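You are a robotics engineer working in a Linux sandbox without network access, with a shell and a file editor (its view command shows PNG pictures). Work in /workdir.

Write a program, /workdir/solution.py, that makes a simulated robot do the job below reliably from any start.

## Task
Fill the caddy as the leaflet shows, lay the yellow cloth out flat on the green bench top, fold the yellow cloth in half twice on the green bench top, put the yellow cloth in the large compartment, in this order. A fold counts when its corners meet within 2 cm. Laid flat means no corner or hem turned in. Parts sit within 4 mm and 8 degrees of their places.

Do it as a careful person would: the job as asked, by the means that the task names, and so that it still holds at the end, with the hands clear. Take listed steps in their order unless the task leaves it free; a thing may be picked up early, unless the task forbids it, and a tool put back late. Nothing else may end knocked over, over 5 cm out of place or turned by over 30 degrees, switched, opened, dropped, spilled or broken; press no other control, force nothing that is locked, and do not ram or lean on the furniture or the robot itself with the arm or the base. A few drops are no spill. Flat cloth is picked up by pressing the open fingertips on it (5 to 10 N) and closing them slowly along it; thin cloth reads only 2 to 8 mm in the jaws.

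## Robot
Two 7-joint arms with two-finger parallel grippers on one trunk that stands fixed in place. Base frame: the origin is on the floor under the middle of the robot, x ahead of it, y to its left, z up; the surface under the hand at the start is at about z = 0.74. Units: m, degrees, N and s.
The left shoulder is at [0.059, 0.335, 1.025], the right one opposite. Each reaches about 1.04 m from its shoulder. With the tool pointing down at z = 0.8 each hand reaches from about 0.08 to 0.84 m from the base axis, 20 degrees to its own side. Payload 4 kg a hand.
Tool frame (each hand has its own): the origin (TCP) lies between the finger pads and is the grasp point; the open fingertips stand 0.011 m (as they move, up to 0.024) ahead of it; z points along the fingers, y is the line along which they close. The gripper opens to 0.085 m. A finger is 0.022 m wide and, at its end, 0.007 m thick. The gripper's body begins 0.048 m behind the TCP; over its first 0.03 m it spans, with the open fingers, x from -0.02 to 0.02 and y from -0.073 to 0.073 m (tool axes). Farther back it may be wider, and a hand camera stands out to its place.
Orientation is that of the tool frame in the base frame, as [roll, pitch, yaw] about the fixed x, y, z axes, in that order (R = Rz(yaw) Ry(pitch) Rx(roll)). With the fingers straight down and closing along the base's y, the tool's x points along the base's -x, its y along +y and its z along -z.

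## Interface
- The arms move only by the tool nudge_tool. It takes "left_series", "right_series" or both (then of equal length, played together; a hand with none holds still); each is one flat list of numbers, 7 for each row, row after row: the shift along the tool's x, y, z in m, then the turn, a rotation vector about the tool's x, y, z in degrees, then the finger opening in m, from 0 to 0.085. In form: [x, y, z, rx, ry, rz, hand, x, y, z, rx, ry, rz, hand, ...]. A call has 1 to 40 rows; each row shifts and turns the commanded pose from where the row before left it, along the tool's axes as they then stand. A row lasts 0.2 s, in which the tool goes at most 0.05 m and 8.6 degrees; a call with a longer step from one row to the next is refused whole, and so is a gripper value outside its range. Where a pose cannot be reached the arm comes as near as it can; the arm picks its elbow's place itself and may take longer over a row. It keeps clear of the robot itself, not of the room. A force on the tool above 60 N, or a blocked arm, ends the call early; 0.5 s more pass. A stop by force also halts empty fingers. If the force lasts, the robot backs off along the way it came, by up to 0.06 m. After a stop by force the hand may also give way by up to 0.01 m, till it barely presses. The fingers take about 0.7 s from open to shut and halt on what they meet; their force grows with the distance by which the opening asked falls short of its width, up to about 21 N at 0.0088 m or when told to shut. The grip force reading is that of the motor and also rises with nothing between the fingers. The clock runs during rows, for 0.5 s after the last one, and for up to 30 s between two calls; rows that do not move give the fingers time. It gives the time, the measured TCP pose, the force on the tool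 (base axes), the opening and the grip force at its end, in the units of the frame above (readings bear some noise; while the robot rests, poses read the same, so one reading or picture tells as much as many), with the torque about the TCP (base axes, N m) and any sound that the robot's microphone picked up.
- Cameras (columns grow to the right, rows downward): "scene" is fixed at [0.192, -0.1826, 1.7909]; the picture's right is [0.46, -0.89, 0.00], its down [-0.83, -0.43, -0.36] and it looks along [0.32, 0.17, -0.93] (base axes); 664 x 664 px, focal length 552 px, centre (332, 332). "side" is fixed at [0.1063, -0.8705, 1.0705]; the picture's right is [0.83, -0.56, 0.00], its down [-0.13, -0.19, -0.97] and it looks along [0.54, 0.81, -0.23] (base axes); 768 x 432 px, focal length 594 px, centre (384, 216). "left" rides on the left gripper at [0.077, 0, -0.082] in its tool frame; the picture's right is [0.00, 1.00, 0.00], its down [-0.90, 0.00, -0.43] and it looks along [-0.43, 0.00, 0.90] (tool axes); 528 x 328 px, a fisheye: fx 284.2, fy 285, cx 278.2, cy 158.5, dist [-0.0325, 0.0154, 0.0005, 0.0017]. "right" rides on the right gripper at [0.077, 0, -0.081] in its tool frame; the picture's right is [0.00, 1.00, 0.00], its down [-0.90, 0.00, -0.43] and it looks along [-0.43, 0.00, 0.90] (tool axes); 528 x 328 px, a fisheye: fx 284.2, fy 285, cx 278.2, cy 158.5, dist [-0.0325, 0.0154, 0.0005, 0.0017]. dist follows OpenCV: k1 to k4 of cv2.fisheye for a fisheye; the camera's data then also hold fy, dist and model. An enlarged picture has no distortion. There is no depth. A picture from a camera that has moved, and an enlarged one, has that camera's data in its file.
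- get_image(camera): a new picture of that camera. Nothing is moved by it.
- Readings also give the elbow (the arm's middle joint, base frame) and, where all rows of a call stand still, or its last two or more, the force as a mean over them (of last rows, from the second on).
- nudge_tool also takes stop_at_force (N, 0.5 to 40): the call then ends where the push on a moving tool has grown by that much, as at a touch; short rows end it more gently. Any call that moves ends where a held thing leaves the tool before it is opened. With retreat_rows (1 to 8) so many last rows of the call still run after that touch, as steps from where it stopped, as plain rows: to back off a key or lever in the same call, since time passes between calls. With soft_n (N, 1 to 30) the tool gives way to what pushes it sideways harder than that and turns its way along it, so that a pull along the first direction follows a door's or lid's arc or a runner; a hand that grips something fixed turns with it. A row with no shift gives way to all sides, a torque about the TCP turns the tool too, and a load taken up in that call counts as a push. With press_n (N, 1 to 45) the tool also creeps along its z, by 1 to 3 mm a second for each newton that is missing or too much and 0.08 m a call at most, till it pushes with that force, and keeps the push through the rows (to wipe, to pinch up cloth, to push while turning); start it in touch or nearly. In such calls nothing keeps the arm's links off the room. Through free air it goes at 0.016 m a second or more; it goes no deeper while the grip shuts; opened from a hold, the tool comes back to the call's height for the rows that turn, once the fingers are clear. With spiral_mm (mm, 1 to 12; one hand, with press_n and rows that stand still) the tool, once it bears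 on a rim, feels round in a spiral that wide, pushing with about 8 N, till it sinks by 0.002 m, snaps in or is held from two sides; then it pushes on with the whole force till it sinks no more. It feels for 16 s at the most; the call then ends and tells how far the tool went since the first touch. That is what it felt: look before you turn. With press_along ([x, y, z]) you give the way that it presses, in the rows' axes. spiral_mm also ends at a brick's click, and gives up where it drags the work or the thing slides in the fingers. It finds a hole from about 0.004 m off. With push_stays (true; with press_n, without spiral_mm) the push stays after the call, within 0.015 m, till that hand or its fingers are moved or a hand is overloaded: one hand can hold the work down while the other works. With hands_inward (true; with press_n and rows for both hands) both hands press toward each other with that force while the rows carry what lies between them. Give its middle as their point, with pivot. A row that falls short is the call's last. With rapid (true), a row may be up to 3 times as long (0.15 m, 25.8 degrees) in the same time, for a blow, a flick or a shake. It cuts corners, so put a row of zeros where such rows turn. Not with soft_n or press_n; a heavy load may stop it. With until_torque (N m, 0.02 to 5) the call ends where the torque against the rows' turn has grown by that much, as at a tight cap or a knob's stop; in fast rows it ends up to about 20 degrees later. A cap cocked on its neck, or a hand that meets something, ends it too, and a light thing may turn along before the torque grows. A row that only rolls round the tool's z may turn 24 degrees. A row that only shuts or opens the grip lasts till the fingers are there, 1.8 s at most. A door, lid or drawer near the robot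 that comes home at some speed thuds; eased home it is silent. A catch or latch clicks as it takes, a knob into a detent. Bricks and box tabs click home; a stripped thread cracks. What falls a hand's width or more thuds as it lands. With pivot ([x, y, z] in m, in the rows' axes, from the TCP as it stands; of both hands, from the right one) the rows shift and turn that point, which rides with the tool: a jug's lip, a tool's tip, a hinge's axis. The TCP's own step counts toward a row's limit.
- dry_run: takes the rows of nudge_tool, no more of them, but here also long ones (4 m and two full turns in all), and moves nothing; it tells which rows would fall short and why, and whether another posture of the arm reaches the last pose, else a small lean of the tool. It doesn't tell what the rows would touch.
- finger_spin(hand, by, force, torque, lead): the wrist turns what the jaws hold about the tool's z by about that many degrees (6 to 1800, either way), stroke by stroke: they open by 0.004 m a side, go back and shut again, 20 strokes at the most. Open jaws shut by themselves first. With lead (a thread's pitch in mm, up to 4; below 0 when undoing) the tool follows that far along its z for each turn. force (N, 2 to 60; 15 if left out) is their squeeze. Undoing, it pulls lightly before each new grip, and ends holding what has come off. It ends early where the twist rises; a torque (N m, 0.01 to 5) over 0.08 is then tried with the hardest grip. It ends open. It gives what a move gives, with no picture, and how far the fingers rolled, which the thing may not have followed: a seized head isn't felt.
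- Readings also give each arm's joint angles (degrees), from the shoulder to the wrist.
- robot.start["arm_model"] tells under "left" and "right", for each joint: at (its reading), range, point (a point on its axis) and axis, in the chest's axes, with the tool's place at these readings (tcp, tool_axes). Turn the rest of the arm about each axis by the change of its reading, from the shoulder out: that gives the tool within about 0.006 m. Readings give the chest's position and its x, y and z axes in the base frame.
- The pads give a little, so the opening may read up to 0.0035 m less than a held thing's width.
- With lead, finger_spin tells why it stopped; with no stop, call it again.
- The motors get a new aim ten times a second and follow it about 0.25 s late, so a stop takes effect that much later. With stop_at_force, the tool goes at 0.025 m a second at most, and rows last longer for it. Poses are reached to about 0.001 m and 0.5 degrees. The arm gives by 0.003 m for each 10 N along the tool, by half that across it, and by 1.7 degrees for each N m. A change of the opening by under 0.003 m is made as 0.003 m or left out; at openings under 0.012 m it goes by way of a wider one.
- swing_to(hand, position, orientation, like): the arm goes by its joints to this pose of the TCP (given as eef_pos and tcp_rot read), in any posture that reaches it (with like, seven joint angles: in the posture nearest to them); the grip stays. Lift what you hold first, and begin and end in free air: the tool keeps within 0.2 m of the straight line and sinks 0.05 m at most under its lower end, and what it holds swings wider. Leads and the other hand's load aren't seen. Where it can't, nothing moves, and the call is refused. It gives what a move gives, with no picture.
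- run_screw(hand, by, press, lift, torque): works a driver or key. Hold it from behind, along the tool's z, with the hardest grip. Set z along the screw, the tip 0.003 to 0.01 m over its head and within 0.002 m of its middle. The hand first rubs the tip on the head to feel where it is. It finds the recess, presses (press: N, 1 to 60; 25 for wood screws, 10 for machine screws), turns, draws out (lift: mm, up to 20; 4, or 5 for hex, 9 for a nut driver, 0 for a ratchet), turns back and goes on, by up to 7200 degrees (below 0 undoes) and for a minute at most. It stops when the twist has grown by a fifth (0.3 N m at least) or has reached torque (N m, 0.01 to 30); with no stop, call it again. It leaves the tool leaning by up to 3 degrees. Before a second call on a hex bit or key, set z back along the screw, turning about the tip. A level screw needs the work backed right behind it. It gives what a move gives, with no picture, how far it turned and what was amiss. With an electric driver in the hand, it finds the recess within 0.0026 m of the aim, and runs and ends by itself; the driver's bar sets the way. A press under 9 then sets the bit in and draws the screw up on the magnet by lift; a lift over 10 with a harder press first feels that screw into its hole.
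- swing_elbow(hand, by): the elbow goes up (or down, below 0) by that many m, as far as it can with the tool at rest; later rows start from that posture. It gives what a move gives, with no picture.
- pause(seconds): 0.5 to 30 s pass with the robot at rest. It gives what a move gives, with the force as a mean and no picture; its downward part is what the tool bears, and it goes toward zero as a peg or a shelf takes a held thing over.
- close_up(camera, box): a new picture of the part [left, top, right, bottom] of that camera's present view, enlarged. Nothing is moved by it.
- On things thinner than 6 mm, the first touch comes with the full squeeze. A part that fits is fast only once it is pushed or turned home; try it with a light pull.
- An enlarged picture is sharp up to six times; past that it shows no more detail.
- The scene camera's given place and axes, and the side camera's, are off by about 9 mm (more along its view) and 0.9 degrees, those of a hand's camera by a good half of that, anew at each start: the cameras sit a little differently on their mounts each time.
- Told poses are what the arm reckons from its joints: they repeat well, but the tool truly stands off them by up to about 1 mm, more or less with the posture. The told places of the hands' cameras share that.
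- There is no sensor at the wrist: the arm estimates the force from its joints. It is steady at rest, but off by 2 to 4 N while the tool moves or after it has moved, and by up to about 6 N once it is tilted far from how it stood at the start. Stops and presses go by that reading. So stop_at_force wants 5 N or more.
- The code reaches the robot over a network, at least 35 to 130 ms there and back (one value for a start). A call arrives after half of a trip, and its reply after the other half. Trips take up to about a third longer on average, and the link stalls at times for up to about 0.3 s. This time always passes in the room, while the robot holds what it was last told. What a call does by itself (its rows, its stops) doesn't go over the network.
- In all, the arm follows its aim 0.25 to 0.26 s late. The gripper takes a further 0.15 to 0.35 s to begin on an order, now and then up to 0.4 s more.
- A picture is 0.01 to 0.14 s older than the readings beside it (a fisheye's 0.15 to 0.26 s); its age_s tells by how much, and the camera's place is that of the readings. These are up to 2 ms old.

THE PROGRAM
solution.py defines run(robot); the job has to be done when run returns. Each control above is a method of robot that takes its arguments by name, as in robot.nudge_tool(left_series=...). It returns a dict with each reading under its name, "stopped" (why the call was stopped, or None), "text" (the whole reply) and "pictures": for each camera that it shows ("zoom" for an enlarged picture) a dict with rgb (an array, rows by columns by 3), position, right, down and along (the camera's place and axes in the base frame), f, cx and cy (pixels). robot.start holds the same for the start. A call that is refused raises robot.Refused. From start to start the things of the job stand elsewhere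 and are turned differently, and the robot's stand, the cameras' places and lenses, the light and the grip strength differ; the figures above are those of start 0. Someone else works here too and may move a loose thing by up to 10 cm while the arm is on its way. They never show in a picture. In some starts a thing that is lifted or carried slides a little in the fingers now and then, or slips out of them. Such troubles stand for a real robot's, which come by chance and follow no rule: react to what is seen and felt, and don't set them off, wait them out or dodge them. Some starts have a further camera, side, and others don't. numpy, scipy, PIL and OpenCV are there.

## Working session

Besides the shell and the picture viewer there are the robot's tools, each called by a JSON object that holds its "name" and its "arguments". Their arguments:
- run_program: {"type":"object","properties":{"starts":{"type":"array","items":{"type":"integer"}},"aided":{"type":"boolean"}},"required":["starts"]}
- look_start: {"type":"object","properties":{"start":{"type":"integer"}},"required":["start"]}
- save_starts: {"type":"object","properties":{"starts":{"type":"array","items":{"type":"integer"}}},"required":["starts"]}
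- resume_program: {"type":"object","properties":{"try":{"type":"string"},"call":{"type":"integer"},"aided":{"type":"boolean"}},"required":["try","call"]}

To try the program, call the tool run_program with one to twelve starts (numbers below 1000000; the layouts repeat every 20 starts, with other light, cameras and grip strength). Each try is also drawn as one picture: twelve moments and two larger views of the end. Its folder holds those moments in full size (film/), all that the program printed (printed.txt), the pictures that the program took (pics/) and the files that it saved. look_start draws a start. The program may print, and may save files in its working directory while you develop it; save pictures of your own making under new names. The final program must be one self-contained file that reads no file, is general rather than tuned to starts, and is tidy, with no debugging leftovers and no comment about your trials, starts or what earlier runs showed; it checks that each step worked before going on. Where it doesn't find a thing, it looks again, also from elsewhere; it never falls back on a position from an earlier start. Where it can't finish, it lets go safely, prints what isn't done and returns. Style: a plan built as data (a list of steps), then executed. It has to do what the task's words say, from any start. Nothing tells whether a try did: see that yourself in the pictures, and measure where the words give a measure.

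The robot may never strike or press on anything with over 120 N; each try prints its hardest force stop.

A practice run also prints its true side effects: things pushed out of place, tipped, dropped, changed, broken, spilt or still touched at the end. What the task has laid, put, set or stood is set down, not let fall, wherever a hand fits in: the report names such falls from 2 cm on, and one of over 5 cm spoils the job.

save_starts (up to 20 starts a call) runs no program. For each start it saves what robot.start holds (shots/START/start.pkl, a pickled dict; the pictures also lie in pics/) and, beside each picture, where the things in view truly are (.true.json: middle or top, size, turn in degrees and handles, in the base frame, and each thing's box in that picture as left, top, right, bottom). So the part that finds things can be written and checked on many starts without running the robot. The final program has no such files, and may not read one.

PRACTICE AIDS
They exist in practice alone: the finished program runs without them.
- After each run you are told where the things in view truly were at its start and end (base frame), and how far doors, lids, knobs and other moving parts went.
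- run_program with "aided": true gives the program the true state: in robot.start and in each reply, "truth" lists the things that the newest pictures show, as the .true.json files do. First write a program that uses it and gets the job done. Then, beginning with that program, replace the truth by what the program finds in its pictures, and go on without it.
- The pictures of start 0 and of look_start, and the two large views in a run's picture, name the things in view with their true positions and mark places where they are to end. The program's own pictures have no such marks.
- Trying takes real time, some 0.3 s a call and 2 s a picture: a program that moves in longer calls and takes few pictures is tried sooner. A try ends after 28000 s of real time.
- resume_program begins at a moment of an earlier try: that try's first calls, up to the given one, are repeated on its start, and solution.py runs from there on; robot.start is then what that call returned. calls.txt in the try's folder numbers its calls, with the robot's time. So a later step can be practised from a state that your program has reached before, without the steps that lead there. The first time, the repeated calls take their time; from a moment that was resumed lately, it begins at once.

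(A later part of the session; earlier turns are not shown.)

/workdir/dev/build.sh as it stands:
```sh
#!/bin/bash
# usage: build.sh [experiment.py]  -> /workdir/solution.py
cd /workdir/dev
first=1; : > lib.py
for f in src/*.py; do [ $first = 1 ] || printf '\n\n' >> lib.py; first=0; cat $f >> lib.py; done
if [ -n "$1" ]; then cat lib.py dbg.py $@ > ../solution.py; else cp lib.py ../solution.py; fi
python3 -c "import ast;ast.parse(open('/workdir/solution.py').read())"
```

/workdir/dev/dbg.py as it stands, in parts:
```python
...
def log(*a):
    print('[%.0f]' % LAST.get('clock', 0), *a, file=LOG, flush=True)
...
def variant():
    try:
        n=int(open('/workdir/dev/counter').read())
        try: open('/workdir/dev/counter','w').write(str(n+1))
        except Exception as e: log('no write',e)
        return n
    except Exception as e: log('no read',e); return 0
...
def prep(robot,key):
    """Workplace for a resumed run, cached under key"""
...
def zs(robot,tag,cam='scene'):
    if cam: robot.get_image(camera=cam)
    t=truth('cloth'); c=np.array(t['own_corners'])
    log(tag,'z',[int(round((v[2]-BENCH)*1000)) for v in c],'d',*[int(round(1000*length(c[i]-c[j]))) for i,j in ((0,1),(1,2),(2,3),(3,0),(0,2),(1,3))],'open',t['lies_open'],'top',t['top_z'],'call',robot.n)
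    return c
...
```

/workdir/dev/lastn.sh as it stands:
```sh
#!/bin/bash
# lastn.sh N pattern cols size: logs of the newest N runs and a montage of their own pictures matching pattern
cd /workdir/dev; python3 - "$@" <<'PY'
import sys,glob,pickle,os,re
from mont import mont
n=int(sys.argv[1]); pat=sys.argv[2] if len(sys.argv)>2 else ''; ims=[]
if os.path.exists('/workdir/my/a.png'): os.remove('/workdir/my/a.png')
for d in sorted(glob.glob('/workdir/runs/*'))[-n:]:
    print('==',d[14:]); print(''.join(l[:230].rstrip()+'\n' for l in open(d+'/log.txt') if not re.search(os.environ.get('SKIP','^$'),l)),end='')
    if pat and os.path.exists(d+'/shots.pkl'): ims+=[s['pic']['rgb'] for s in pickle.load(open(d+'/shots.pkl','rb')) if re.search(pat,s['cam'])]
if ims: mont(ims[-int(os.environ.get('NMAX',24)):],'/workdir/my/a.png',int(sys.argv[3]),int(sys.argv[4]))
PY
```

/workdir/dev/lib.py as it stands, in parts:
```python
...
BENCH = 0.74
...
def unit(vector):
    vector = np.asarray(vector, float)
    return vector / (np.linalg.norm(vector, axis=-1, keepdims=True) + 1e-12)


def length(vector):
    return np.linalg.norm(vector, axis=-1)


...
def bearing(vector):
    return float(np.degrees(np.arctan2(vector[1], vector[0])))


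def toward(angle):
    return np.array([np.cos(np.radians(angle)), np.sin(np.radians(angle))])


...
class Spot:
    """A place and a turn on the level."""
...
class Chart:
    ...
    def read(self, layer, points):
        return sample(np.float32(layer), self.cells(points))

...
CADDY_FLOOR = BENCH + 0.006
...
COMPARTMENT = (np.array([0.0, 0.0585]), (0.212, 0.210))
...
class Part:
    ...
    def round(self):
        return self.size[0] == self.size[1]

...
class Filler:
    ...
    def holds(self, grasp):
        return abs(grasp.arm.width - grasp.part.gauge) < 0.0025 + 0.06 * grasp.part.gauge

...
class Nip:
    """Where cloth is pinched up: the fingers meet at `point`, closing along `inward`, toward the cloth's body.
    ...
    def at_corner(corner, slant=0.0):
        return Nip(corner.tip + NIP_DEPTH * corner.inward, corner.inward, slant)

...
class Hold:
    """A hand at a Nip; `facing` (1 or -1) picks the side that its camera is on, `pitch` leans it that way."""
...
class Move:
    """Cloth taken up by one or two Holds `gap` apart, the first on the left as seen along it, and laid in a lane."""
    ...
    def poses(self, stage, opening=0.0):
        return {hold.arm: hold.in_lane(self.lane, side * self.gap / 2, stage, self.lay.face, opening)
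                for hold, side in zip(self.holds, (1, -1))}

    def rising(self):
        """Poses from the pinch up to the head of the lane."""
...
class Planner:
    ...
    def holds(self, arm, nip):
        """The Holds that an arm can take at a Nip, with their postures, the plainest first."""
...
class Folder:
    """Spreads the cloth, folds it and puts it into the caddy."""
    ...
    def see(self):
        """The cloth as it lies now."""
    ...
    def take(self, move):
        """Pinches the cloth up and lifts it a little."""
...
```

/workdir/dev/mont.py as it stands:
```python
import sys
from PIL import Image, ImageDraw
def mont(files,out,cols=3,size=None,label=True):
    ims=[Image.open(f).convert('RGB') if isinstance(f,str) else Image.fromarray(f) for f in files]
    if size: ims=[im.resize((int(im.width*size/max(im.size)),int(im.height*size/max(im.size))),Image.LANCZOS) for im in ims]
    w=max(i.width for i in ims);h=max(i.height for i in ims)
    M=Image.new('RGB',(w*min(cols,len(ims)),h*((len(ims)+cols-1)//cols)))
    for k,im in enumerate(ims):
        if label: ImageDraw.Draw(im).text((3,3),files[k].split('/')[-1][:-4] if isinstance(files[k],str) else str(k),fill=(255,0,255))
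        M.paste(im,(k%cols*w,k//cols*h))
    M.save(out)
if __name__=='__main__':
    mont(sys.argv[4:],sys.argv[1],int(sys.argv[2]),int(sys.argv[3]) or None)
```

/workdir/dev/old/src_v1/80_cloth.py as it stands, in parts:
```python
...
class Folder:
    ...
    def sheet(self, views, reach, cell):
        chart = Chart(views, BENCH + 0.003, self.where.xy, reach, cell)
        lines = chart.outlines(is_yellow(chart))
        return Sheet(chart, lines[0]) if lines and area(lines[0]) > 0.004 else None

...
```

```bash
cd /workdir/dev; ./lastn.sh 4 . 6 300
```

```text
== 109_start46
[488] variant four 0.002 0.04 0.05 1
[508]   lifted [0.0055] [0.0051] [0.0051]
[522]   laid [0.0051] [-1.  0.  0.]
[531] SEE 0 cover 0.27 size [157. 154.] lacks [205, 151, 151, 143]  | open 0.27 top 0.756 d 9 6 3 12 10 9
[531] seen z [6, 9, 3, 1] d 9 6 3 12 10 9 open 0.27 top 0.756 call 12
[531] tip [0.3837 0.2626] apex [0.3848 0.255 ] 0.006225047702539055
[531] right -1 0 220.99809092809534
[553]   lifted [0.0043] [0.0043] [0.0031]
[553] lifted z [47, 51, 10, 1] d 9 55 9 61 53 62 open 0.26 top 0.796 call 19
[560] hang z [258, 261, 5, 13] d 12 274 24 265 269 271 open 0.14 top 1.007 call 21
[566]   laid [0.0031] [1. 2. 0.]
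[574] SEE 1 cover 0.48 size [292. 171.] lacks [152, 139, 135, 53]  | open 0.46 top 0.777 d 18 267 9 272 266 273
[574] stowed z [20, 11, 1, 3] d 18 267 9 272 266 273 open 0.46 top 0.777 call 27
== 110_start46
[488] variant spine 0.002 0.028 0.042 0
[504]   lifted [0.0039] [0.0039] [0.0039]
[518]   laid [0.0039] [-1.  1.  1.]
[528] SEE 0 cover 0.27 size [156. 153.] lacks [203, 150, 148, 145]  | open 0.26 top 0.754 d 7 6 3 11 8 9
[528] seen z [7, 9, 3, 1] d 7 6 3 11 8 9 open 0.26 top 0.754 call 12
[528] right 1 0 445.99809092809534
[549]   lifted [0.0043] [0.0043] [0.0039]
[549] lifted z [3, 10, 3, 1] d 25 7 3 25 24 9 open 0.22 top 0.806 call 19
[554] hang z [98, 75, 64, 36] d 34 17 50 82 36 49 open 0.09 top 0.959 call 21
[559]   laid [0.0039] [-1.  3.  5.]
[568] SEE 1 cover 0.27 size [164. 161.] lacks [209, 153, 143, 146]  | open 0.27 top 0.778 d 34 17 26 52 28 26
[568] stowed z [8, 16, 13, 7] d 34 17 26 52 28 26 open 0.27 top 0.778 call 27
== 111_start46
[488] variant spine 0.002 0.03 0.044 1
[508]   lifted [0.0051] [0.0047] [0.0047]
[522]   laid [0.0047] [-1.  1.  0.]
[532] SEE 0 cover 0.27 size [158. 155.] lacks [202, 150, 143, 145]  | open 0.27 top 0.755 d 9 7 3 14 12 10
[532] seen z [6, 9, 3, 1] d 9 7 3 14 12 10 open 0.27 top 0.755 call 12
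[532] right 1 0 445.99809092809534
[552]   lifted [0.0094] [0.009] [0.0074]
[552] lifted z [4, 9, 3, 1] d 15 7 3 19 17 10 open 0.23 top 0.8 call 19
[557] hang z [75, 57, 55, 50] d 26 3 27 41 26 29 open 0.11 top 0.952 call 21
[562]   laid [0.0074] [0. 2. 3.]
[571] SEE 1 cover 0.28 size [163. 159.] lacks [205, 149, 148, 143]  | open 0.27 top 0.772 d 31 7 20 45 30 22
[571] stowed z [7, 15, 8, 7] d 31 7 20 45 30 22 open 0.27 top 0.772 call 27
== 112_start46
[488] variant spine 0.002 0.048 0.06 1
[509]   lifted [0.0051] [0.0047] [0.0047]
[523]   laid [0.0047] [-1.  0. -1.]
[532] SEE 0 cover 0.27 size [158. 154.] lacks [202, 150, 142, 142]  | open 0.27 top 0.754 d 7 7 2 13 12 9
[532] seen z [6, 8, 3, 1] d 7 7 2 13 12 9 open 0.27 top 0.754 call 12
[532] right 1 0 445.99809092809534
[553]   lifted [0.0039] [0.0039] [0.0039]
[553] lifted z [7, 10, 6, 1] d 8 14 5 23 21 17 open 0.22 top 0.809 call 19
[558] hang z [90, 79, 57, 51] d 21 27 31 52 33 41 open 0.11 top 0.96 call 21
[563]   laid [0.0039] [-2.  3.  1.]
[572] SEE 1 cover 0.28 size [165. 159.] lacks [209, 153, 152, 139]  | open 0.27 top 0.774 d 18 26 57 52 25 38
[572] stowed z [19, 22, 10, 7] d 18 26 57 52 25 38 open 0.27 top 0.774 call 27
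```

View /workdir/my/a.png

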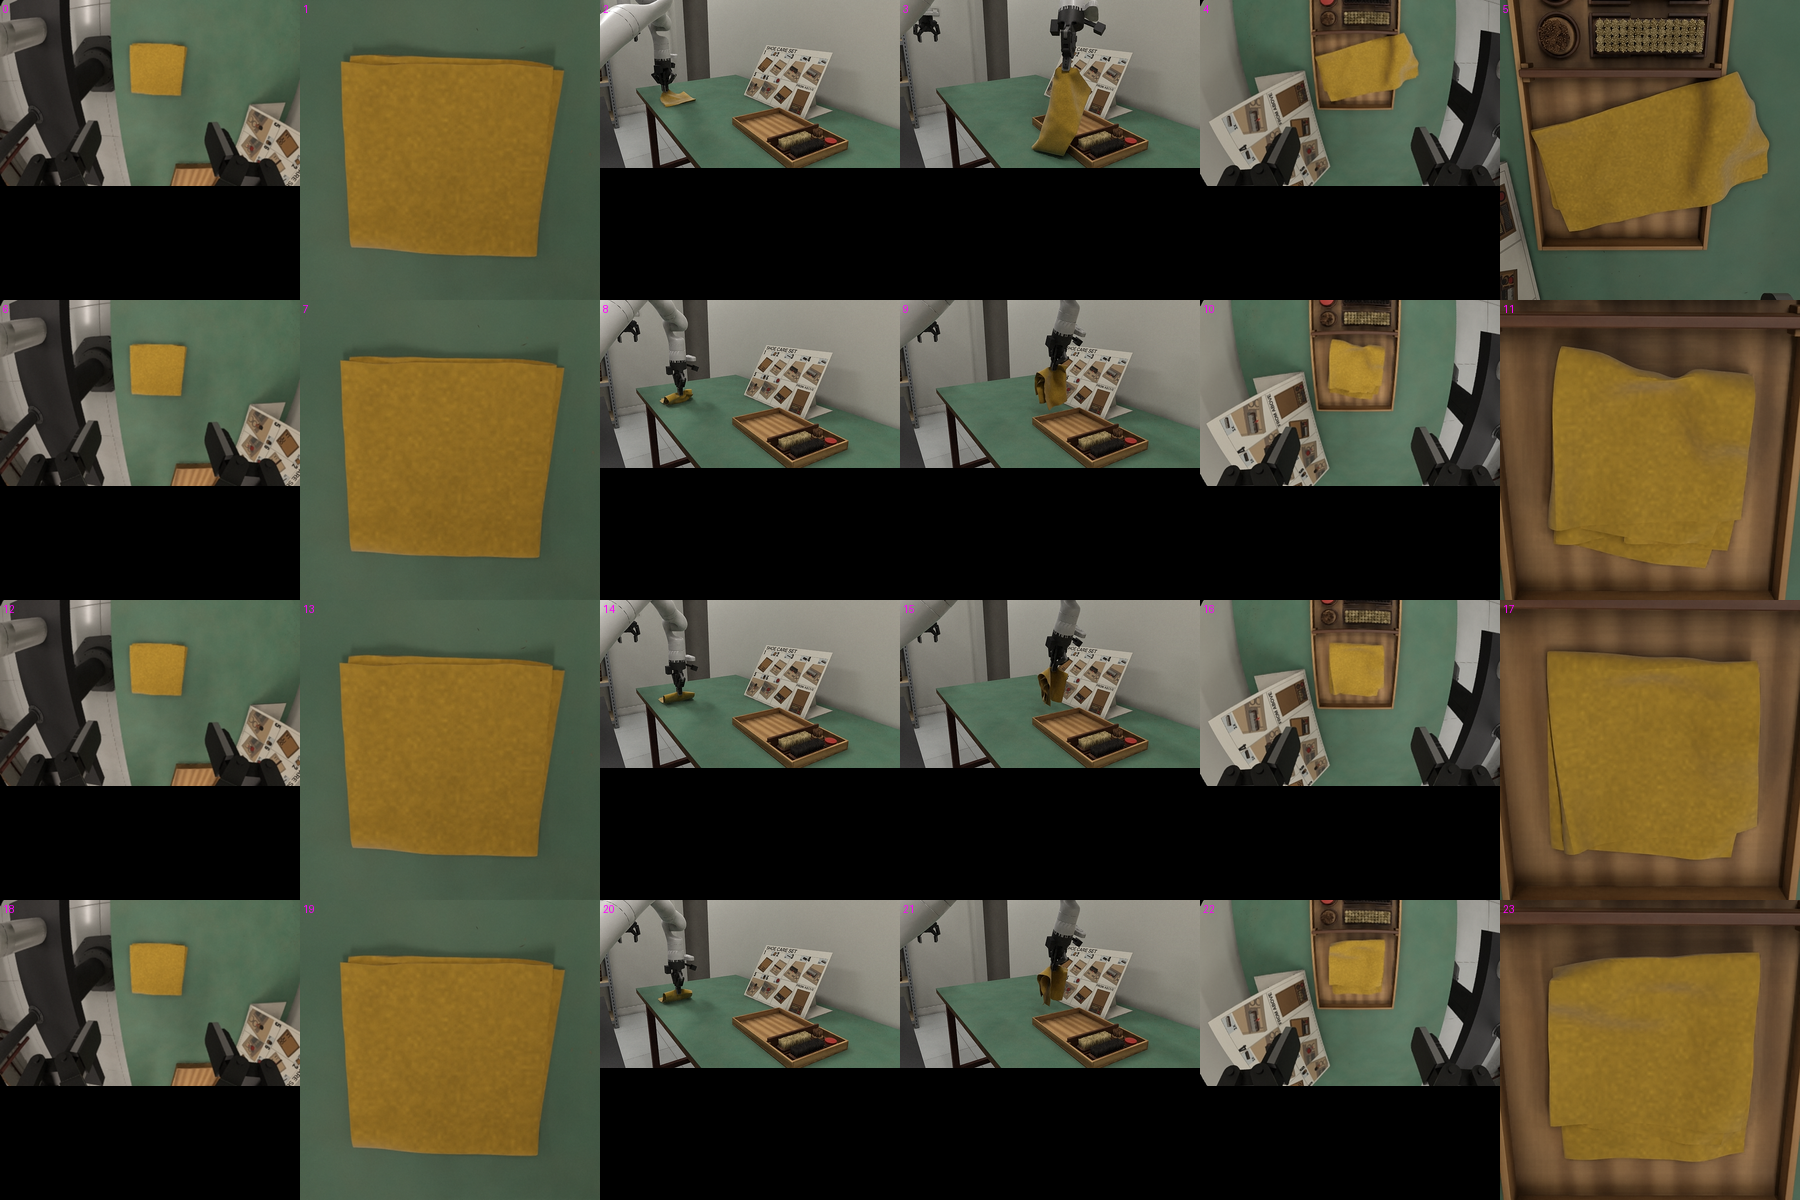

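```bash
cd /workdir/dev; cat > e27.py <<'EOF'
@dataclass(frozen=True)
class Comb(Lay):
    edge: float = 0.3
    @property
    def course(self):
        e=self.edge
        return [(e+0.04,0,self.hang+0.014,65,90),(e+0.04,0,0.07,65,90),(e-0.03,0,0.055,55,85),(e-0.14,0,0.03,10,45),(0,0,self.low,0,self.roll)]
@dataclass(frozen=True)
class Tow(Lay):
    @property
    def course(self):
        return [(0.3,0,self.clear,0,35),(0.2,0,self.clear,0,35),(0.1,0,self.clear-0.015,0,30),(0,0,self.floor+self.low,0,self.roll)]
@exp
def run(robot):
    place=prep(robot,'46'); rig=place.rig; F=Folder(place); k=variant(); b=place.bench
    off,dx,depth,span,clear=[(0.002,0,0.034,0.044,0.06),(-0.004,0.005,0.034,0.044,0.08),(0.0,-0.005,0.028,0.04,0.06)][k]; log('variant',off,depth,span,clear)
    lay=Comb(hang=0.138,width=0.147,run=0.125,roll=38,low=0.016,edge=0.549-0.12)
    nip=Nip(np.array([0.4536+dx,0.0199+off]),toward(90),span=0.042,still=0.0,press=11)
    move=Move((Hold(rig.left,nip,1,0),),0.0,lay,Spot(np.array([0.46,0.12]),90.))
    F.take(move); F.run(*move.rising()[1:],speed=0.15,still=2)
    F.lay(move); F.layers=4; sheet=F.see(); c=zs(robot,'seen',None); caddy=b.caddy; middle=caddy.place(COMPARTMENT[0])
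    tips=sheet.spot.place(sheet.size*np.array([(-.5,-.5),(.5,-.5),(.5,.5),(-.5,.5)]))
    tip=tips[np.argmax(length(tips-c[:,:2].mean(0)))]; inward=unit(sheet.spot.xy-tip)
    apex=sheet.line[np.argmin(sheet.line@inward)]; tip=tip+inward*((apex-tip)@inward)
    S=Tow(hang=0.18,width=0.2,run=0.26,roll=13,low=0.013,floor=CADDY_FLOOR-BENCH,clear=clear)
    lanes=[(0,Spot(middle-0.08*toward(caddy.yaw+135),caddy.yaw+135))]
    nip=Nip(tip+depth*inward,inward,span=span,still=1,wad=(0.0009,0.015),press=9)
    move=F.planner.move((nip,),0.0,S,lanes=lanes); h=move.holds[0]; log(h.arm.side,h.facing,h.pitch,move.lane.yaw)
    F.layers=0; F.take(move); zs(robot,'lifted','side')
    head=move.lane.place([0.3,0]); way=unit(nip.point-head)
    F.run(*[replace(move,lane=Spot(p,bearing(way))).poses((0,0,0.05,0,35)) for p in (nip.point-0.1*way,head+0.08*way)],move.poses(S.course[0]),speed=0.12); zs(robot,'head','side')
    F.run(*map(move.poses,S.course[1:3]),speed=0.1); zs(robot,'wall','side')
    S.__class__=type('T2',(Lay,),dict(course=S.course[-1:])) if 0 else S.__class__ if 0 else None or S.__class__ if 0 else S.__class__
EOF
python3 - <<'EOF'
s=open('/workdir/dev/e27.py').read()
s=s[:s.index("    S.__class__")]+"""    class Last(Lay): course=S.course[-1:]
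    F.lay(replace(move,lay=Last(**S.__dict__))); F.where=Spot(middle,caddy.yaw); F.see(); zs(robot,'stowed',None)
"""
open('/workdir/dev/e27.py','w').write(s)
EOF
echo 0 > counter; ./build.sh e27.py
```

```text
(no output)
```

{"name": "resume_program", "arguments": {"try": "066_start46", "call": 228, "aided": true}}

```text
start 46: the program ran to its end; ended at 573 s after 29 calls; force stops 0; side effects: none; picture: runs/113_start46/film.png
truly, at the start (base frame, m): wooden caddy middle [0.641, -0.393, 0.755], turned -4.0 degrees; divider middle [0.452, 0.17, 0.758], turned -109.0 degrees; cream shoe brush middle [0.583, 0.347, 0.759], turned -99.0 degrees; black shoe brush middle [0.701, -0.064, 0.759], turned -90.0 degrees; round dauber middle [0.623, 0.014, 0.758], turned 81.0 degrees; red wax tin middle [0.419, 0.379, 0.752], turned 139.0 degrees; yellow cloth middle [0.674, 0.166, 0.763], its own corners [[0.662, 0.178, 0.741], [0.679, 0.072, 0.742], [0.612, 0.201, 0.741], [0.651, 0.269, 0.742]], 19% lying open; green bench top top [0.68, -0.1, 0.74], turned -90.0 degrees; large compartment top [0.646, -0.334, 0.746], turned -4.0 degrees
truly, at the end (base frame, m): wooden caddy middle [0.642, -0.396, 0.755], turned -4.0 degrees; divider middle [0.639, -0.448, 0.764], turned 176.0 degrees; cream shoe brush middle [0.607, -0.482, 0.765], turned 176.0 degrees; black shoe brush middle [0.603, -0.535, 0.765], turned 176.0 degrees; round dauber middle [0.703, -0.489, 0.764], turned 50.0 degrees; red wax tin middle [0.7, -0.542, 0.758], turned 33.0 degrees; yellow cloth middle [0.635, -0.344, 0.749], its own corners [[0.559, -0.283, 0.753], [0.564, -0.277, 0.755], [0.564, -0.276, 0.749], [0.564, -0.277, 0.747]], 26% lying open; green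 bench top top [0.68, -0.1, 0.74], turned -90.0 degrees; large compartment top [0.646, -0.337, 0.746], turned -4.0 degrees; shoe care set leaflet middle [0.885, -0.139, 0.873], turned -89.0 degrees
```

{"name": "resume_program", "arguments": {"try": "066_start46", "call": 228, "aided": true}}

```text
start 46: the program ran to its end; ended at 569 s after 29 calls; force stops 0; side effects: none; picture: runs/114_start46/film.png
truly, at the start (base frame, m): wooden caddy middle [0.641, -0.393, 0.755], turned -4.0 degrees; divider middle [0.452, 0.17, 0.758], turned -109.0 degrees; cream shoe brush middle [0.583, 0.347, 0.759], turned -99.0 degrees; black shoe brush middle [0.701, -0.064, 0.759], turned -90.0 degrees; round dauber middle [0.623, 0.014, 0.758], turned 81.0 degrees; red wax tin middle [0.419, 0.379, 0.752], turned 139.0 degrees; yellow cloth middle [0.674, 0.166, 0.763], its own corners [[0.662, 0.178, 0.741], [0.679, 0.072, 0.742], [0.612, 0.201, 0.741], [0.651, 0.269, 0.742]], 19% lying open; green bench top top [0.68, -0.1, 0.74], turned -90.0 degrees; large compartment top [0.646, -0.334, 0.746], turned -4.0 degrees
truly, at the end (base frame, m): wooden caddy middle [0.642, -0.396, 0.755], turned -4.0 degrees; divider middle [0.639, -0.448, 0.764], turned 176.0 degrees; cream shoe brush middle [0.607, -0.482, 0.765], turned 176.0 degrees; black shoe brush middle [0.603, -0.535, 0.765], turned 176.0 degrees; round dauber middle [0.703, -0.489, 0.764], turned 50.0 degrees; red wax tin middle [0.7, -0.542, 0.758], turned 33.0 degrees; yellow cloth middle [0.633, -0.354, 0.751], its own corners [[0.541, -0.321, 0.752], [0.545, -0.304, 0.754], [0.546, -0.302, 0.748], [0.559, -0.297, 0.747]], 26% lying open; green bench top top [0.68, -0.1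, 0.74], turned -90.0 degrees; large compartment top [0.646, -0.337, 0.746], turned -4.0 degrees; shoe care set leaflet middle [0.885, -0.139, 0.873], turned -89.0 degrees
```

{"name": "resume_program", "arguments": {"try": "066_start46", "call": 228, "aided": true}}

```text
start 46: the program ran to its end; ended at 572 s after 29 calls; force stops 0; side effects: none; picture: runs/115_start46/film.png
truly, at the start (base frame, m): wooden caddy middle [0.641, -0.393, 0.755], turned -4.0 degrees; divider middle [0.452, 0.17, 0.758], turned -109.0 degrees; cream shoe brush middle [0.583, 0.347, 0.759], turned -99.0 degrees; black shoe brush middle [0.701, -0.064, 0.759], turned -90.0 degrees; round dauber middle [0.623, 0.014, 0.758], turned 81.0 degrees; red wax tin middle [0.419, 0.379, 0.752], turned 139.0 degrees; yellow cloth middle [0.674, 0.166, 0.763], its own corners [[0.662, 0.178, 0.741], [0.679, 0.072, 0.742], [0.612, 0.201, 0.741], [0.651, 0.269, 0.742]], 19% lying open; green bench top top [0.68, -0.1, 0.74], turned -90.0 degrees; large compartment top [0.646, -0.334, 0.746], turned -4.0 degrees
truly, at the end (base frame, m): wooden caddy middle [0.642, -0.396, 0.755], turned -4.0 degrees; divider middle [0.639, -0.448, 0.764], turned 176.0 degrees; cream shoe brush middle [0.607, -0.482, 0.765], turned 176.0 degrees; black shoe brush middle [0.603, -0.535, 0.765], turned 176.0 degrees; round dauber middle [0.703, -0.489, 0.764], turned 50.0 degrees; red wax tin middle [0.7, -0.542, 0.758], turned 33.0 degrees; yellow cloth middle [0.639, -0.324, 0.749], its own corners [[0.574, -0.251, 0.754], [0.579, -0.247, 0.755], [0.577, -0.247, 0.75], [0.575, -0.25, 0.747]], 26% lying open; green bench top top [0.68, -0.1, 0.74], turned -90.0 degrees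; large compartment top [0.646, -0.337, 0.746], turned -4.0 degrees; shoe care set leaflet middle [0.885, -0.139, 0.873], turned -89.0 degrees
```

```bash
cd /workdir/dev; ./lastn.sh 3 . 7 260
```

```text
== 113_start46
[488] variant 0.002 0.034 0.044 0.06
[508]   lifted [0.0051] [0.0047] [0.0047]
[522]   laid [0.0047] [-0.  1.  0.]
[532] SEE 0 cover 0.27 size [157. 155.] lacks [202, 149, 145, 147]  | open 0.27 top 0.755 d 9 7 2 13 11 9
[532] seen z [6, 9, 3, 1] d 9 7 2 13 11 9 open 0.27 top 0.755 call 12
[532] right 1 0 490.99809092809534
[551]   lifted [0.0055] [0.0055] [0.0035]
[551] lifted z [6, 9, 3, 1] d 8 7 2 12 11 9 open 0.25 top 0.8 call 19
[558] head z [6, 9, 3, 1] d 8 7 2 12 10 9 open 0.24 top 0.807 call 21
[561] wall z [2, 6, 2, 1] d 9 5 2 10 9 7 open 0.24 top 0.791 call 23
[564]   laid [0.0031] [0. 3. 5.]
[572] SEE 1 cover 0.27 size [156. 156.] lacks [202, 150, 146, 142]  | open 0.26 top 0.764 d 8 6 2 10 9 8
[572] stowed z [13, 15, 9, 7] d 8 6 2 10 9 8 open 0.26 top 0.764 call 29
== 114_start46
[488] variant -0.004 0.034 0.044 0.08
[504]   lifted [0.0039] [0.0039] [0.0039]
[518]   laid [0.0039] [-1.  1. -0.]
[528] SEE 0 cover 0.26 size [159. 158.] lacks [208, 154, 152, 146]  | open 0.26 top 0.774 d 15 8 51 66 18 56
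[528] seen z [3, 8, 1, 1] d 15 8 51 66 18 56 open 0.26 top 0.774 call 12
[528] right 1 0 490.99809092809534
[548]   lifted [0.0039] [0.0039] [0.0039]
[548] lifted z [2, 8, 1, 1] d 15 8 49 62 16 52 open 0.24 top 0.797 call 19
[554] head z [2, 8, 1, 1] d 16 8 50 62 18 54 open 0.21 top 0.824 call 21
[558] wall z [1, 4, 2, 1] d 19 2 18 33 20 20 open 0.24 top 0.809 call 23
[560]   laid [0.0039] [-1.  4.  6.]
[569] SEE 1 cover 0.28 size [170. 167.] lacks [200, 148, 140, 142]  | open 0.26 top 0.768 d 18 6 14 30 20 17
[569] stowed z [12, 14, 8, 7] d 18 6 14 30 20 17 open 0.26 top 0.768 call 29
== 115_start46
[488] variant 0.0 0.028 0.04 0.06
[508]   lifted [0.0055] [0.0051] [0.0051]
[522]   laid [0.0051] [-1.  1.  1.]
[531] SEE 0 cover 0.27 size [155. 154.] lacks [203, 150, 148, 144]  | open 0.26 top 0.754 d 8 6 4 10 8 9
[531] seen z [7, 9, 3, 1] d 8 6 4 10 8 9 open 0.26 top 0.754 call 12
[531] right 1 0 490.99809092809534
[551]   lifted [0.0039] [0.0039] [0.0035]
[551] lifted z [7, 9, 3, 1] d 7 6 4 8 8 9 open 0.25 top 0.793 call 19
[558] head z [7, 9, 3, 1] d 7 6 3 8 8 9 open 0.25 top 0.801 call 21
[561] wall z [6, 5, 1, 1] d 7 4 3 7 8 6 open 0.24 top 0.785 call 23
[563]   laid [0.0035] [-1.  2.  1.]
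[571] SEE 1 cover 0.27 size [155. 154.] lacks [203, 148, 148, 142]  | open 0.26 top 0.759 d 6 5 5 7 6 9
[571] stowed z [14, 15, 10, 7] d 6 5 5 7 6 9 open 0.26 top 0.759 call 29
```

View /workdir/my/a.png

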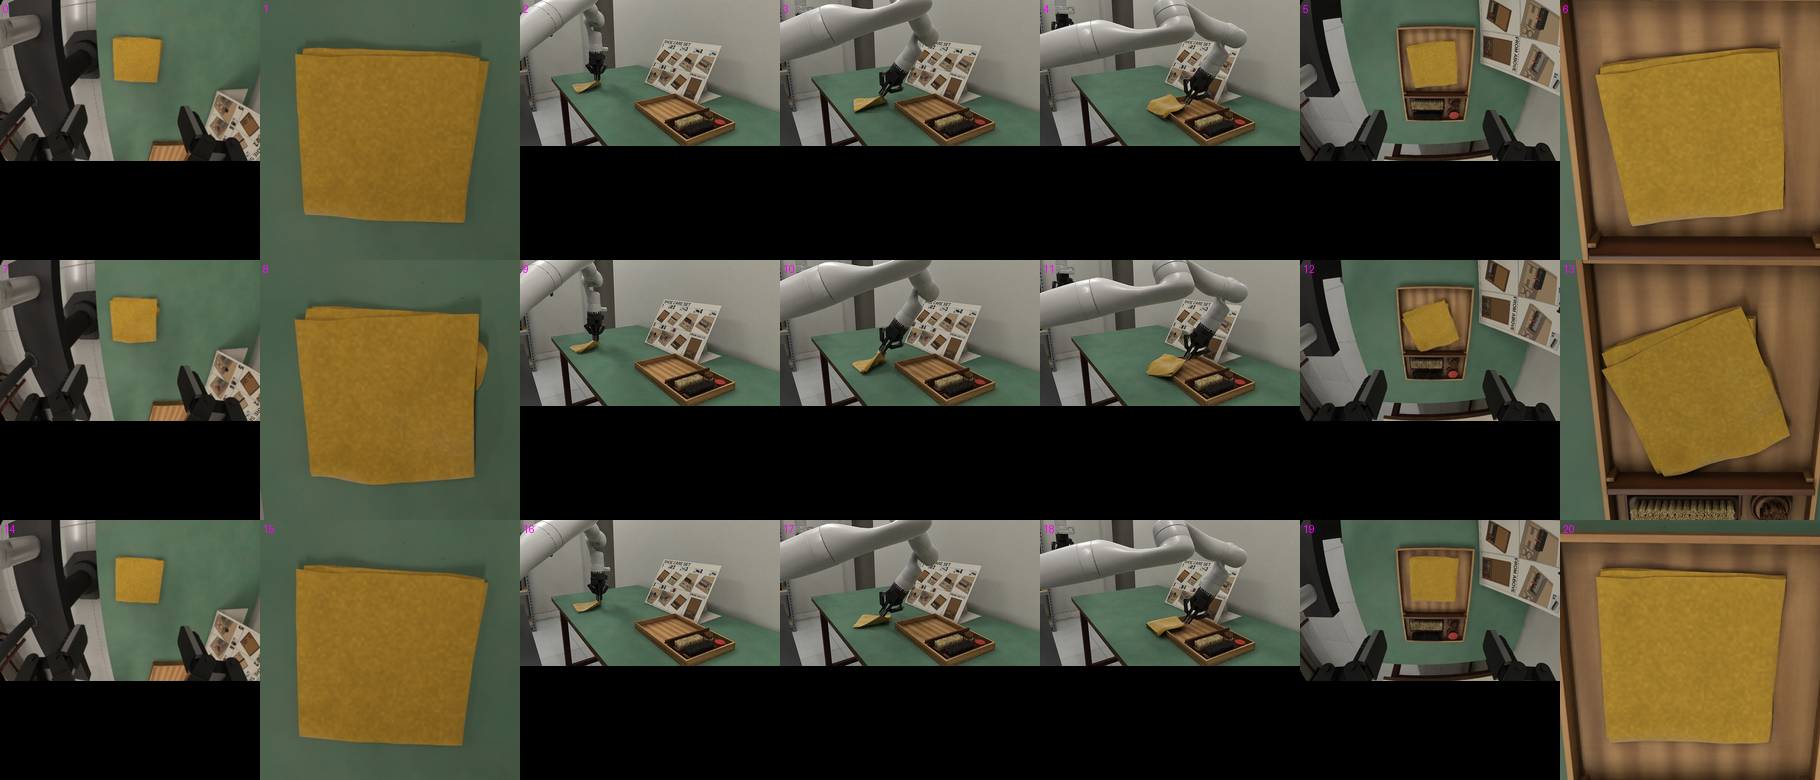

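```bash
cd /workdir/dev
cat > e28.py <<'EOF'
@dataclass(frozen=True)
class Comb(Lay):
    edge: float = 0.3
    over: float = 0.03
    @property
    def course(self):
        e=self.edge
        return [(e+0.09,0,0.2,65,90),(e+0.09,0,self.over+0.01,60,90),(e+0.0,0,self.over,50,85),(e-0.08,0,self.over-0.01,0,35),(0.06,0,0.015,0,30),(0,0,self.low,0,self.roll)]
@exp
def run(robot):
    place=prep(robot,'46'); rig=place.rig; F=Folder(place); k=variant(); b=place.bench; F.where=Spot(np.array([0.4536,0.02]),90.)
    faces=[(-1,-1,-1,-1),(1,1,1,1)][k]; log('variant',faces)
    for n,face in enumerate(faces):
        sheet=F.see(); zs(robot,'seen',None)
        corner=max(sheet.corners,key=lambda c:c.tip[1]-(0 if n else c.tip[0]*0.3))
        lay=Comb(hang=0.385,width=0.3,run=0.125,roll=15,low=0.01,edge=0.549-0.11,face=face)
        nip=Nip.at_corner(corner)
        move=F.planner.move((nip,),0.0,lay,lanes=[(0,Spot(np.array([0.54,0.11]),90.))]) 
        if move is None or move.holds[0].arm is not rig.left:
            log('nomove',move and move.holds[0].arm.side)
            hs=F.planner.holds(rig.left,nip); move=Move((hs[0][0],),0.0,lay,Spot(np.array([0.54,0.11]),90.))
        h=move.holds[0]; log(h.facing,h.pitch,corner.tip,round(corner.trust,2))
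        F.take(move)
        F.run(*move.rising()[1:2],move.poses(lay.course[0]),speed=0.2,still=2); robot.get_image(camera='scene')
        F.lay(move); F.where=Spot(F.where.xy,90.)
    sheet=F.see(); zs(robot,'seen',None)
EOF
echo 0 > counter; ./build.sh e28.py
```

```text
(no output)
```

{"name": "resume_program", "arguments": {"try": "066_start46", "call": 228, "aided": true}}

```text
start 46: the program ran to its end; ended at 639 s after 59 calls; force stops 0; side effects: none; picture: runs/116_start46/film.png
truly, at the start (base frame, m): wooden caddy middle [0.641, -0.393, 0.755], turned -4.0 degrees; divider middle [0.452, 0.17, 0.758], turned -109.0 degrees; cream shoe brush middle [0.583, 0.347, 0.759], turned -99.0 degrees; black shoe brush middle [0.701, -0.064, 0.759], turned -90.0 degrees; round dauber middle [0.623, 0.014, 0.758], turned 81.0 degrees; red wax tin middle [0.419, 0.379, 0.752], turned 139.0 degrees; yellow cloth middle [0.674, 0.166, 0.763], its own corners [[0.662, 0.178, 0.741], [0.679, 0.072, 0.742], [0.612, 0.201, 0.741], [0.651, 0.269, 0.742]], 19% lying open; green bench top top [0.68, -0.1, 0.74], turned -90.0 degrees; large compartment top [0.646, -0.334, 0.746], turned -4.0 degrees
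truly, at the end (base frame, m): wooden caddy middle [0.642, -0.396, 0.755], turned -4.0 degrees; divider middle [0.639, -0.448, 0.764], turned 176.0 degrees; cream shoe brush middle [0.607, -0.482, 0.765], turned 176.0 degrees; black shoe brush middle [0.603, -0.535, 0.765], turned 176.0 degrees; round dauber middle [0.703, -0.489, 0.764], turned 50.0 degrees; red wax tin middle [0.7, -0.542, 0.758], turned 33.0 degrees; yellow cloth middle [0.523, 0.307, 0.743], its own corners [[0.615, 0.492, 0.751], [0.41, 0.343, 0.751], [0.542, 0.099, 0.755], [0.521, 0.382, 0.744]], 49% lying open; green bench top top [0.68, -0.1, 0.74], turned -90.0 degrees; large compartment top [0.646, -0.337, 0.746], turned -4.0 degrees
```

```bash
cd /workdir/dev; ./lastn.sh 1 . 6 300
```

```text
== 116_start46
[488] variant (-1, -1, -1, -1)
[489] SEE 0 cover 0.52 size [302. 151.] lacks [145, 145, 143, 43]  | open 0.51 top 0.754 d 4 292 13 294 294 292
[489] seen z [7, 5, 1, 14] d 4 292 13 294 294 292 open 0.51 top 0.754 call 3
[489] -1 0 [0.3807 0.169 ] 0.99
[506]   lifted [0.0031] [0.0027] [0.0027]
[522]   laid [0.0031] [-2. -0.  2.]
[530] SEE 1 cover 0.44 size [305. 149.] lacks [178, 148, 144, 102]  | open 0.44 top 0.767 d 17 288 11 293 300 281
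[530] seen z [7, 8, 9, 1] d 17 288 11 293 300 281 open 0.44 top 0.767 call 17
[530] -1 0 [0.5556 0.4194] 0.72
[543]   lifted [0.0023] [0.0023] [0.0023]
[558]   laid [0.0023] [-1.  1.  3.]
[568] SEE 2 cover 0.49 size [299. 151.] lacks [150, 149, 145, 49]  | open 0.5 top 0.761 d 3 291 158 167 292 165
[568] seen z [3, 1, 1, 17] d 3 291 158 167 292 165 open 0.5 top 0.761 call 31
[568] -1 0 [0.5399 0.41  ] 0.84
[580]   lifted [0.0016] [0.0016] [0.0016]
[595]   laid [0.0016] [-2.  1. -1.]
[603] SEE 3 cover 0.46 size [411. 167.] lacks [207, 159, 148, 122]  | open 0.48 top 0.761 d 281 135 203 288 412 107
[603] seen z [10, 13, 7, 1] d 281 135 203 288 412 107 open 0.48 top 0.761 call 45
[603] -1 0 [0.5922 0.5109] 0.94
[616]   lifted [0.002] [0.002] [0.002]
[631]   laid [0.002] [-1.  0. -0.]
[639] SEE 4 cover 0.48 size [406. 191.] lacks [180, 166, 120, 104]  | open 0.49 top 0.759 d 253 277 284 145 400 118
[639] seen z [11, 11, 15, 4] d 253 277 284 145 400 118 open 0.49 top 0.759 call 59
```

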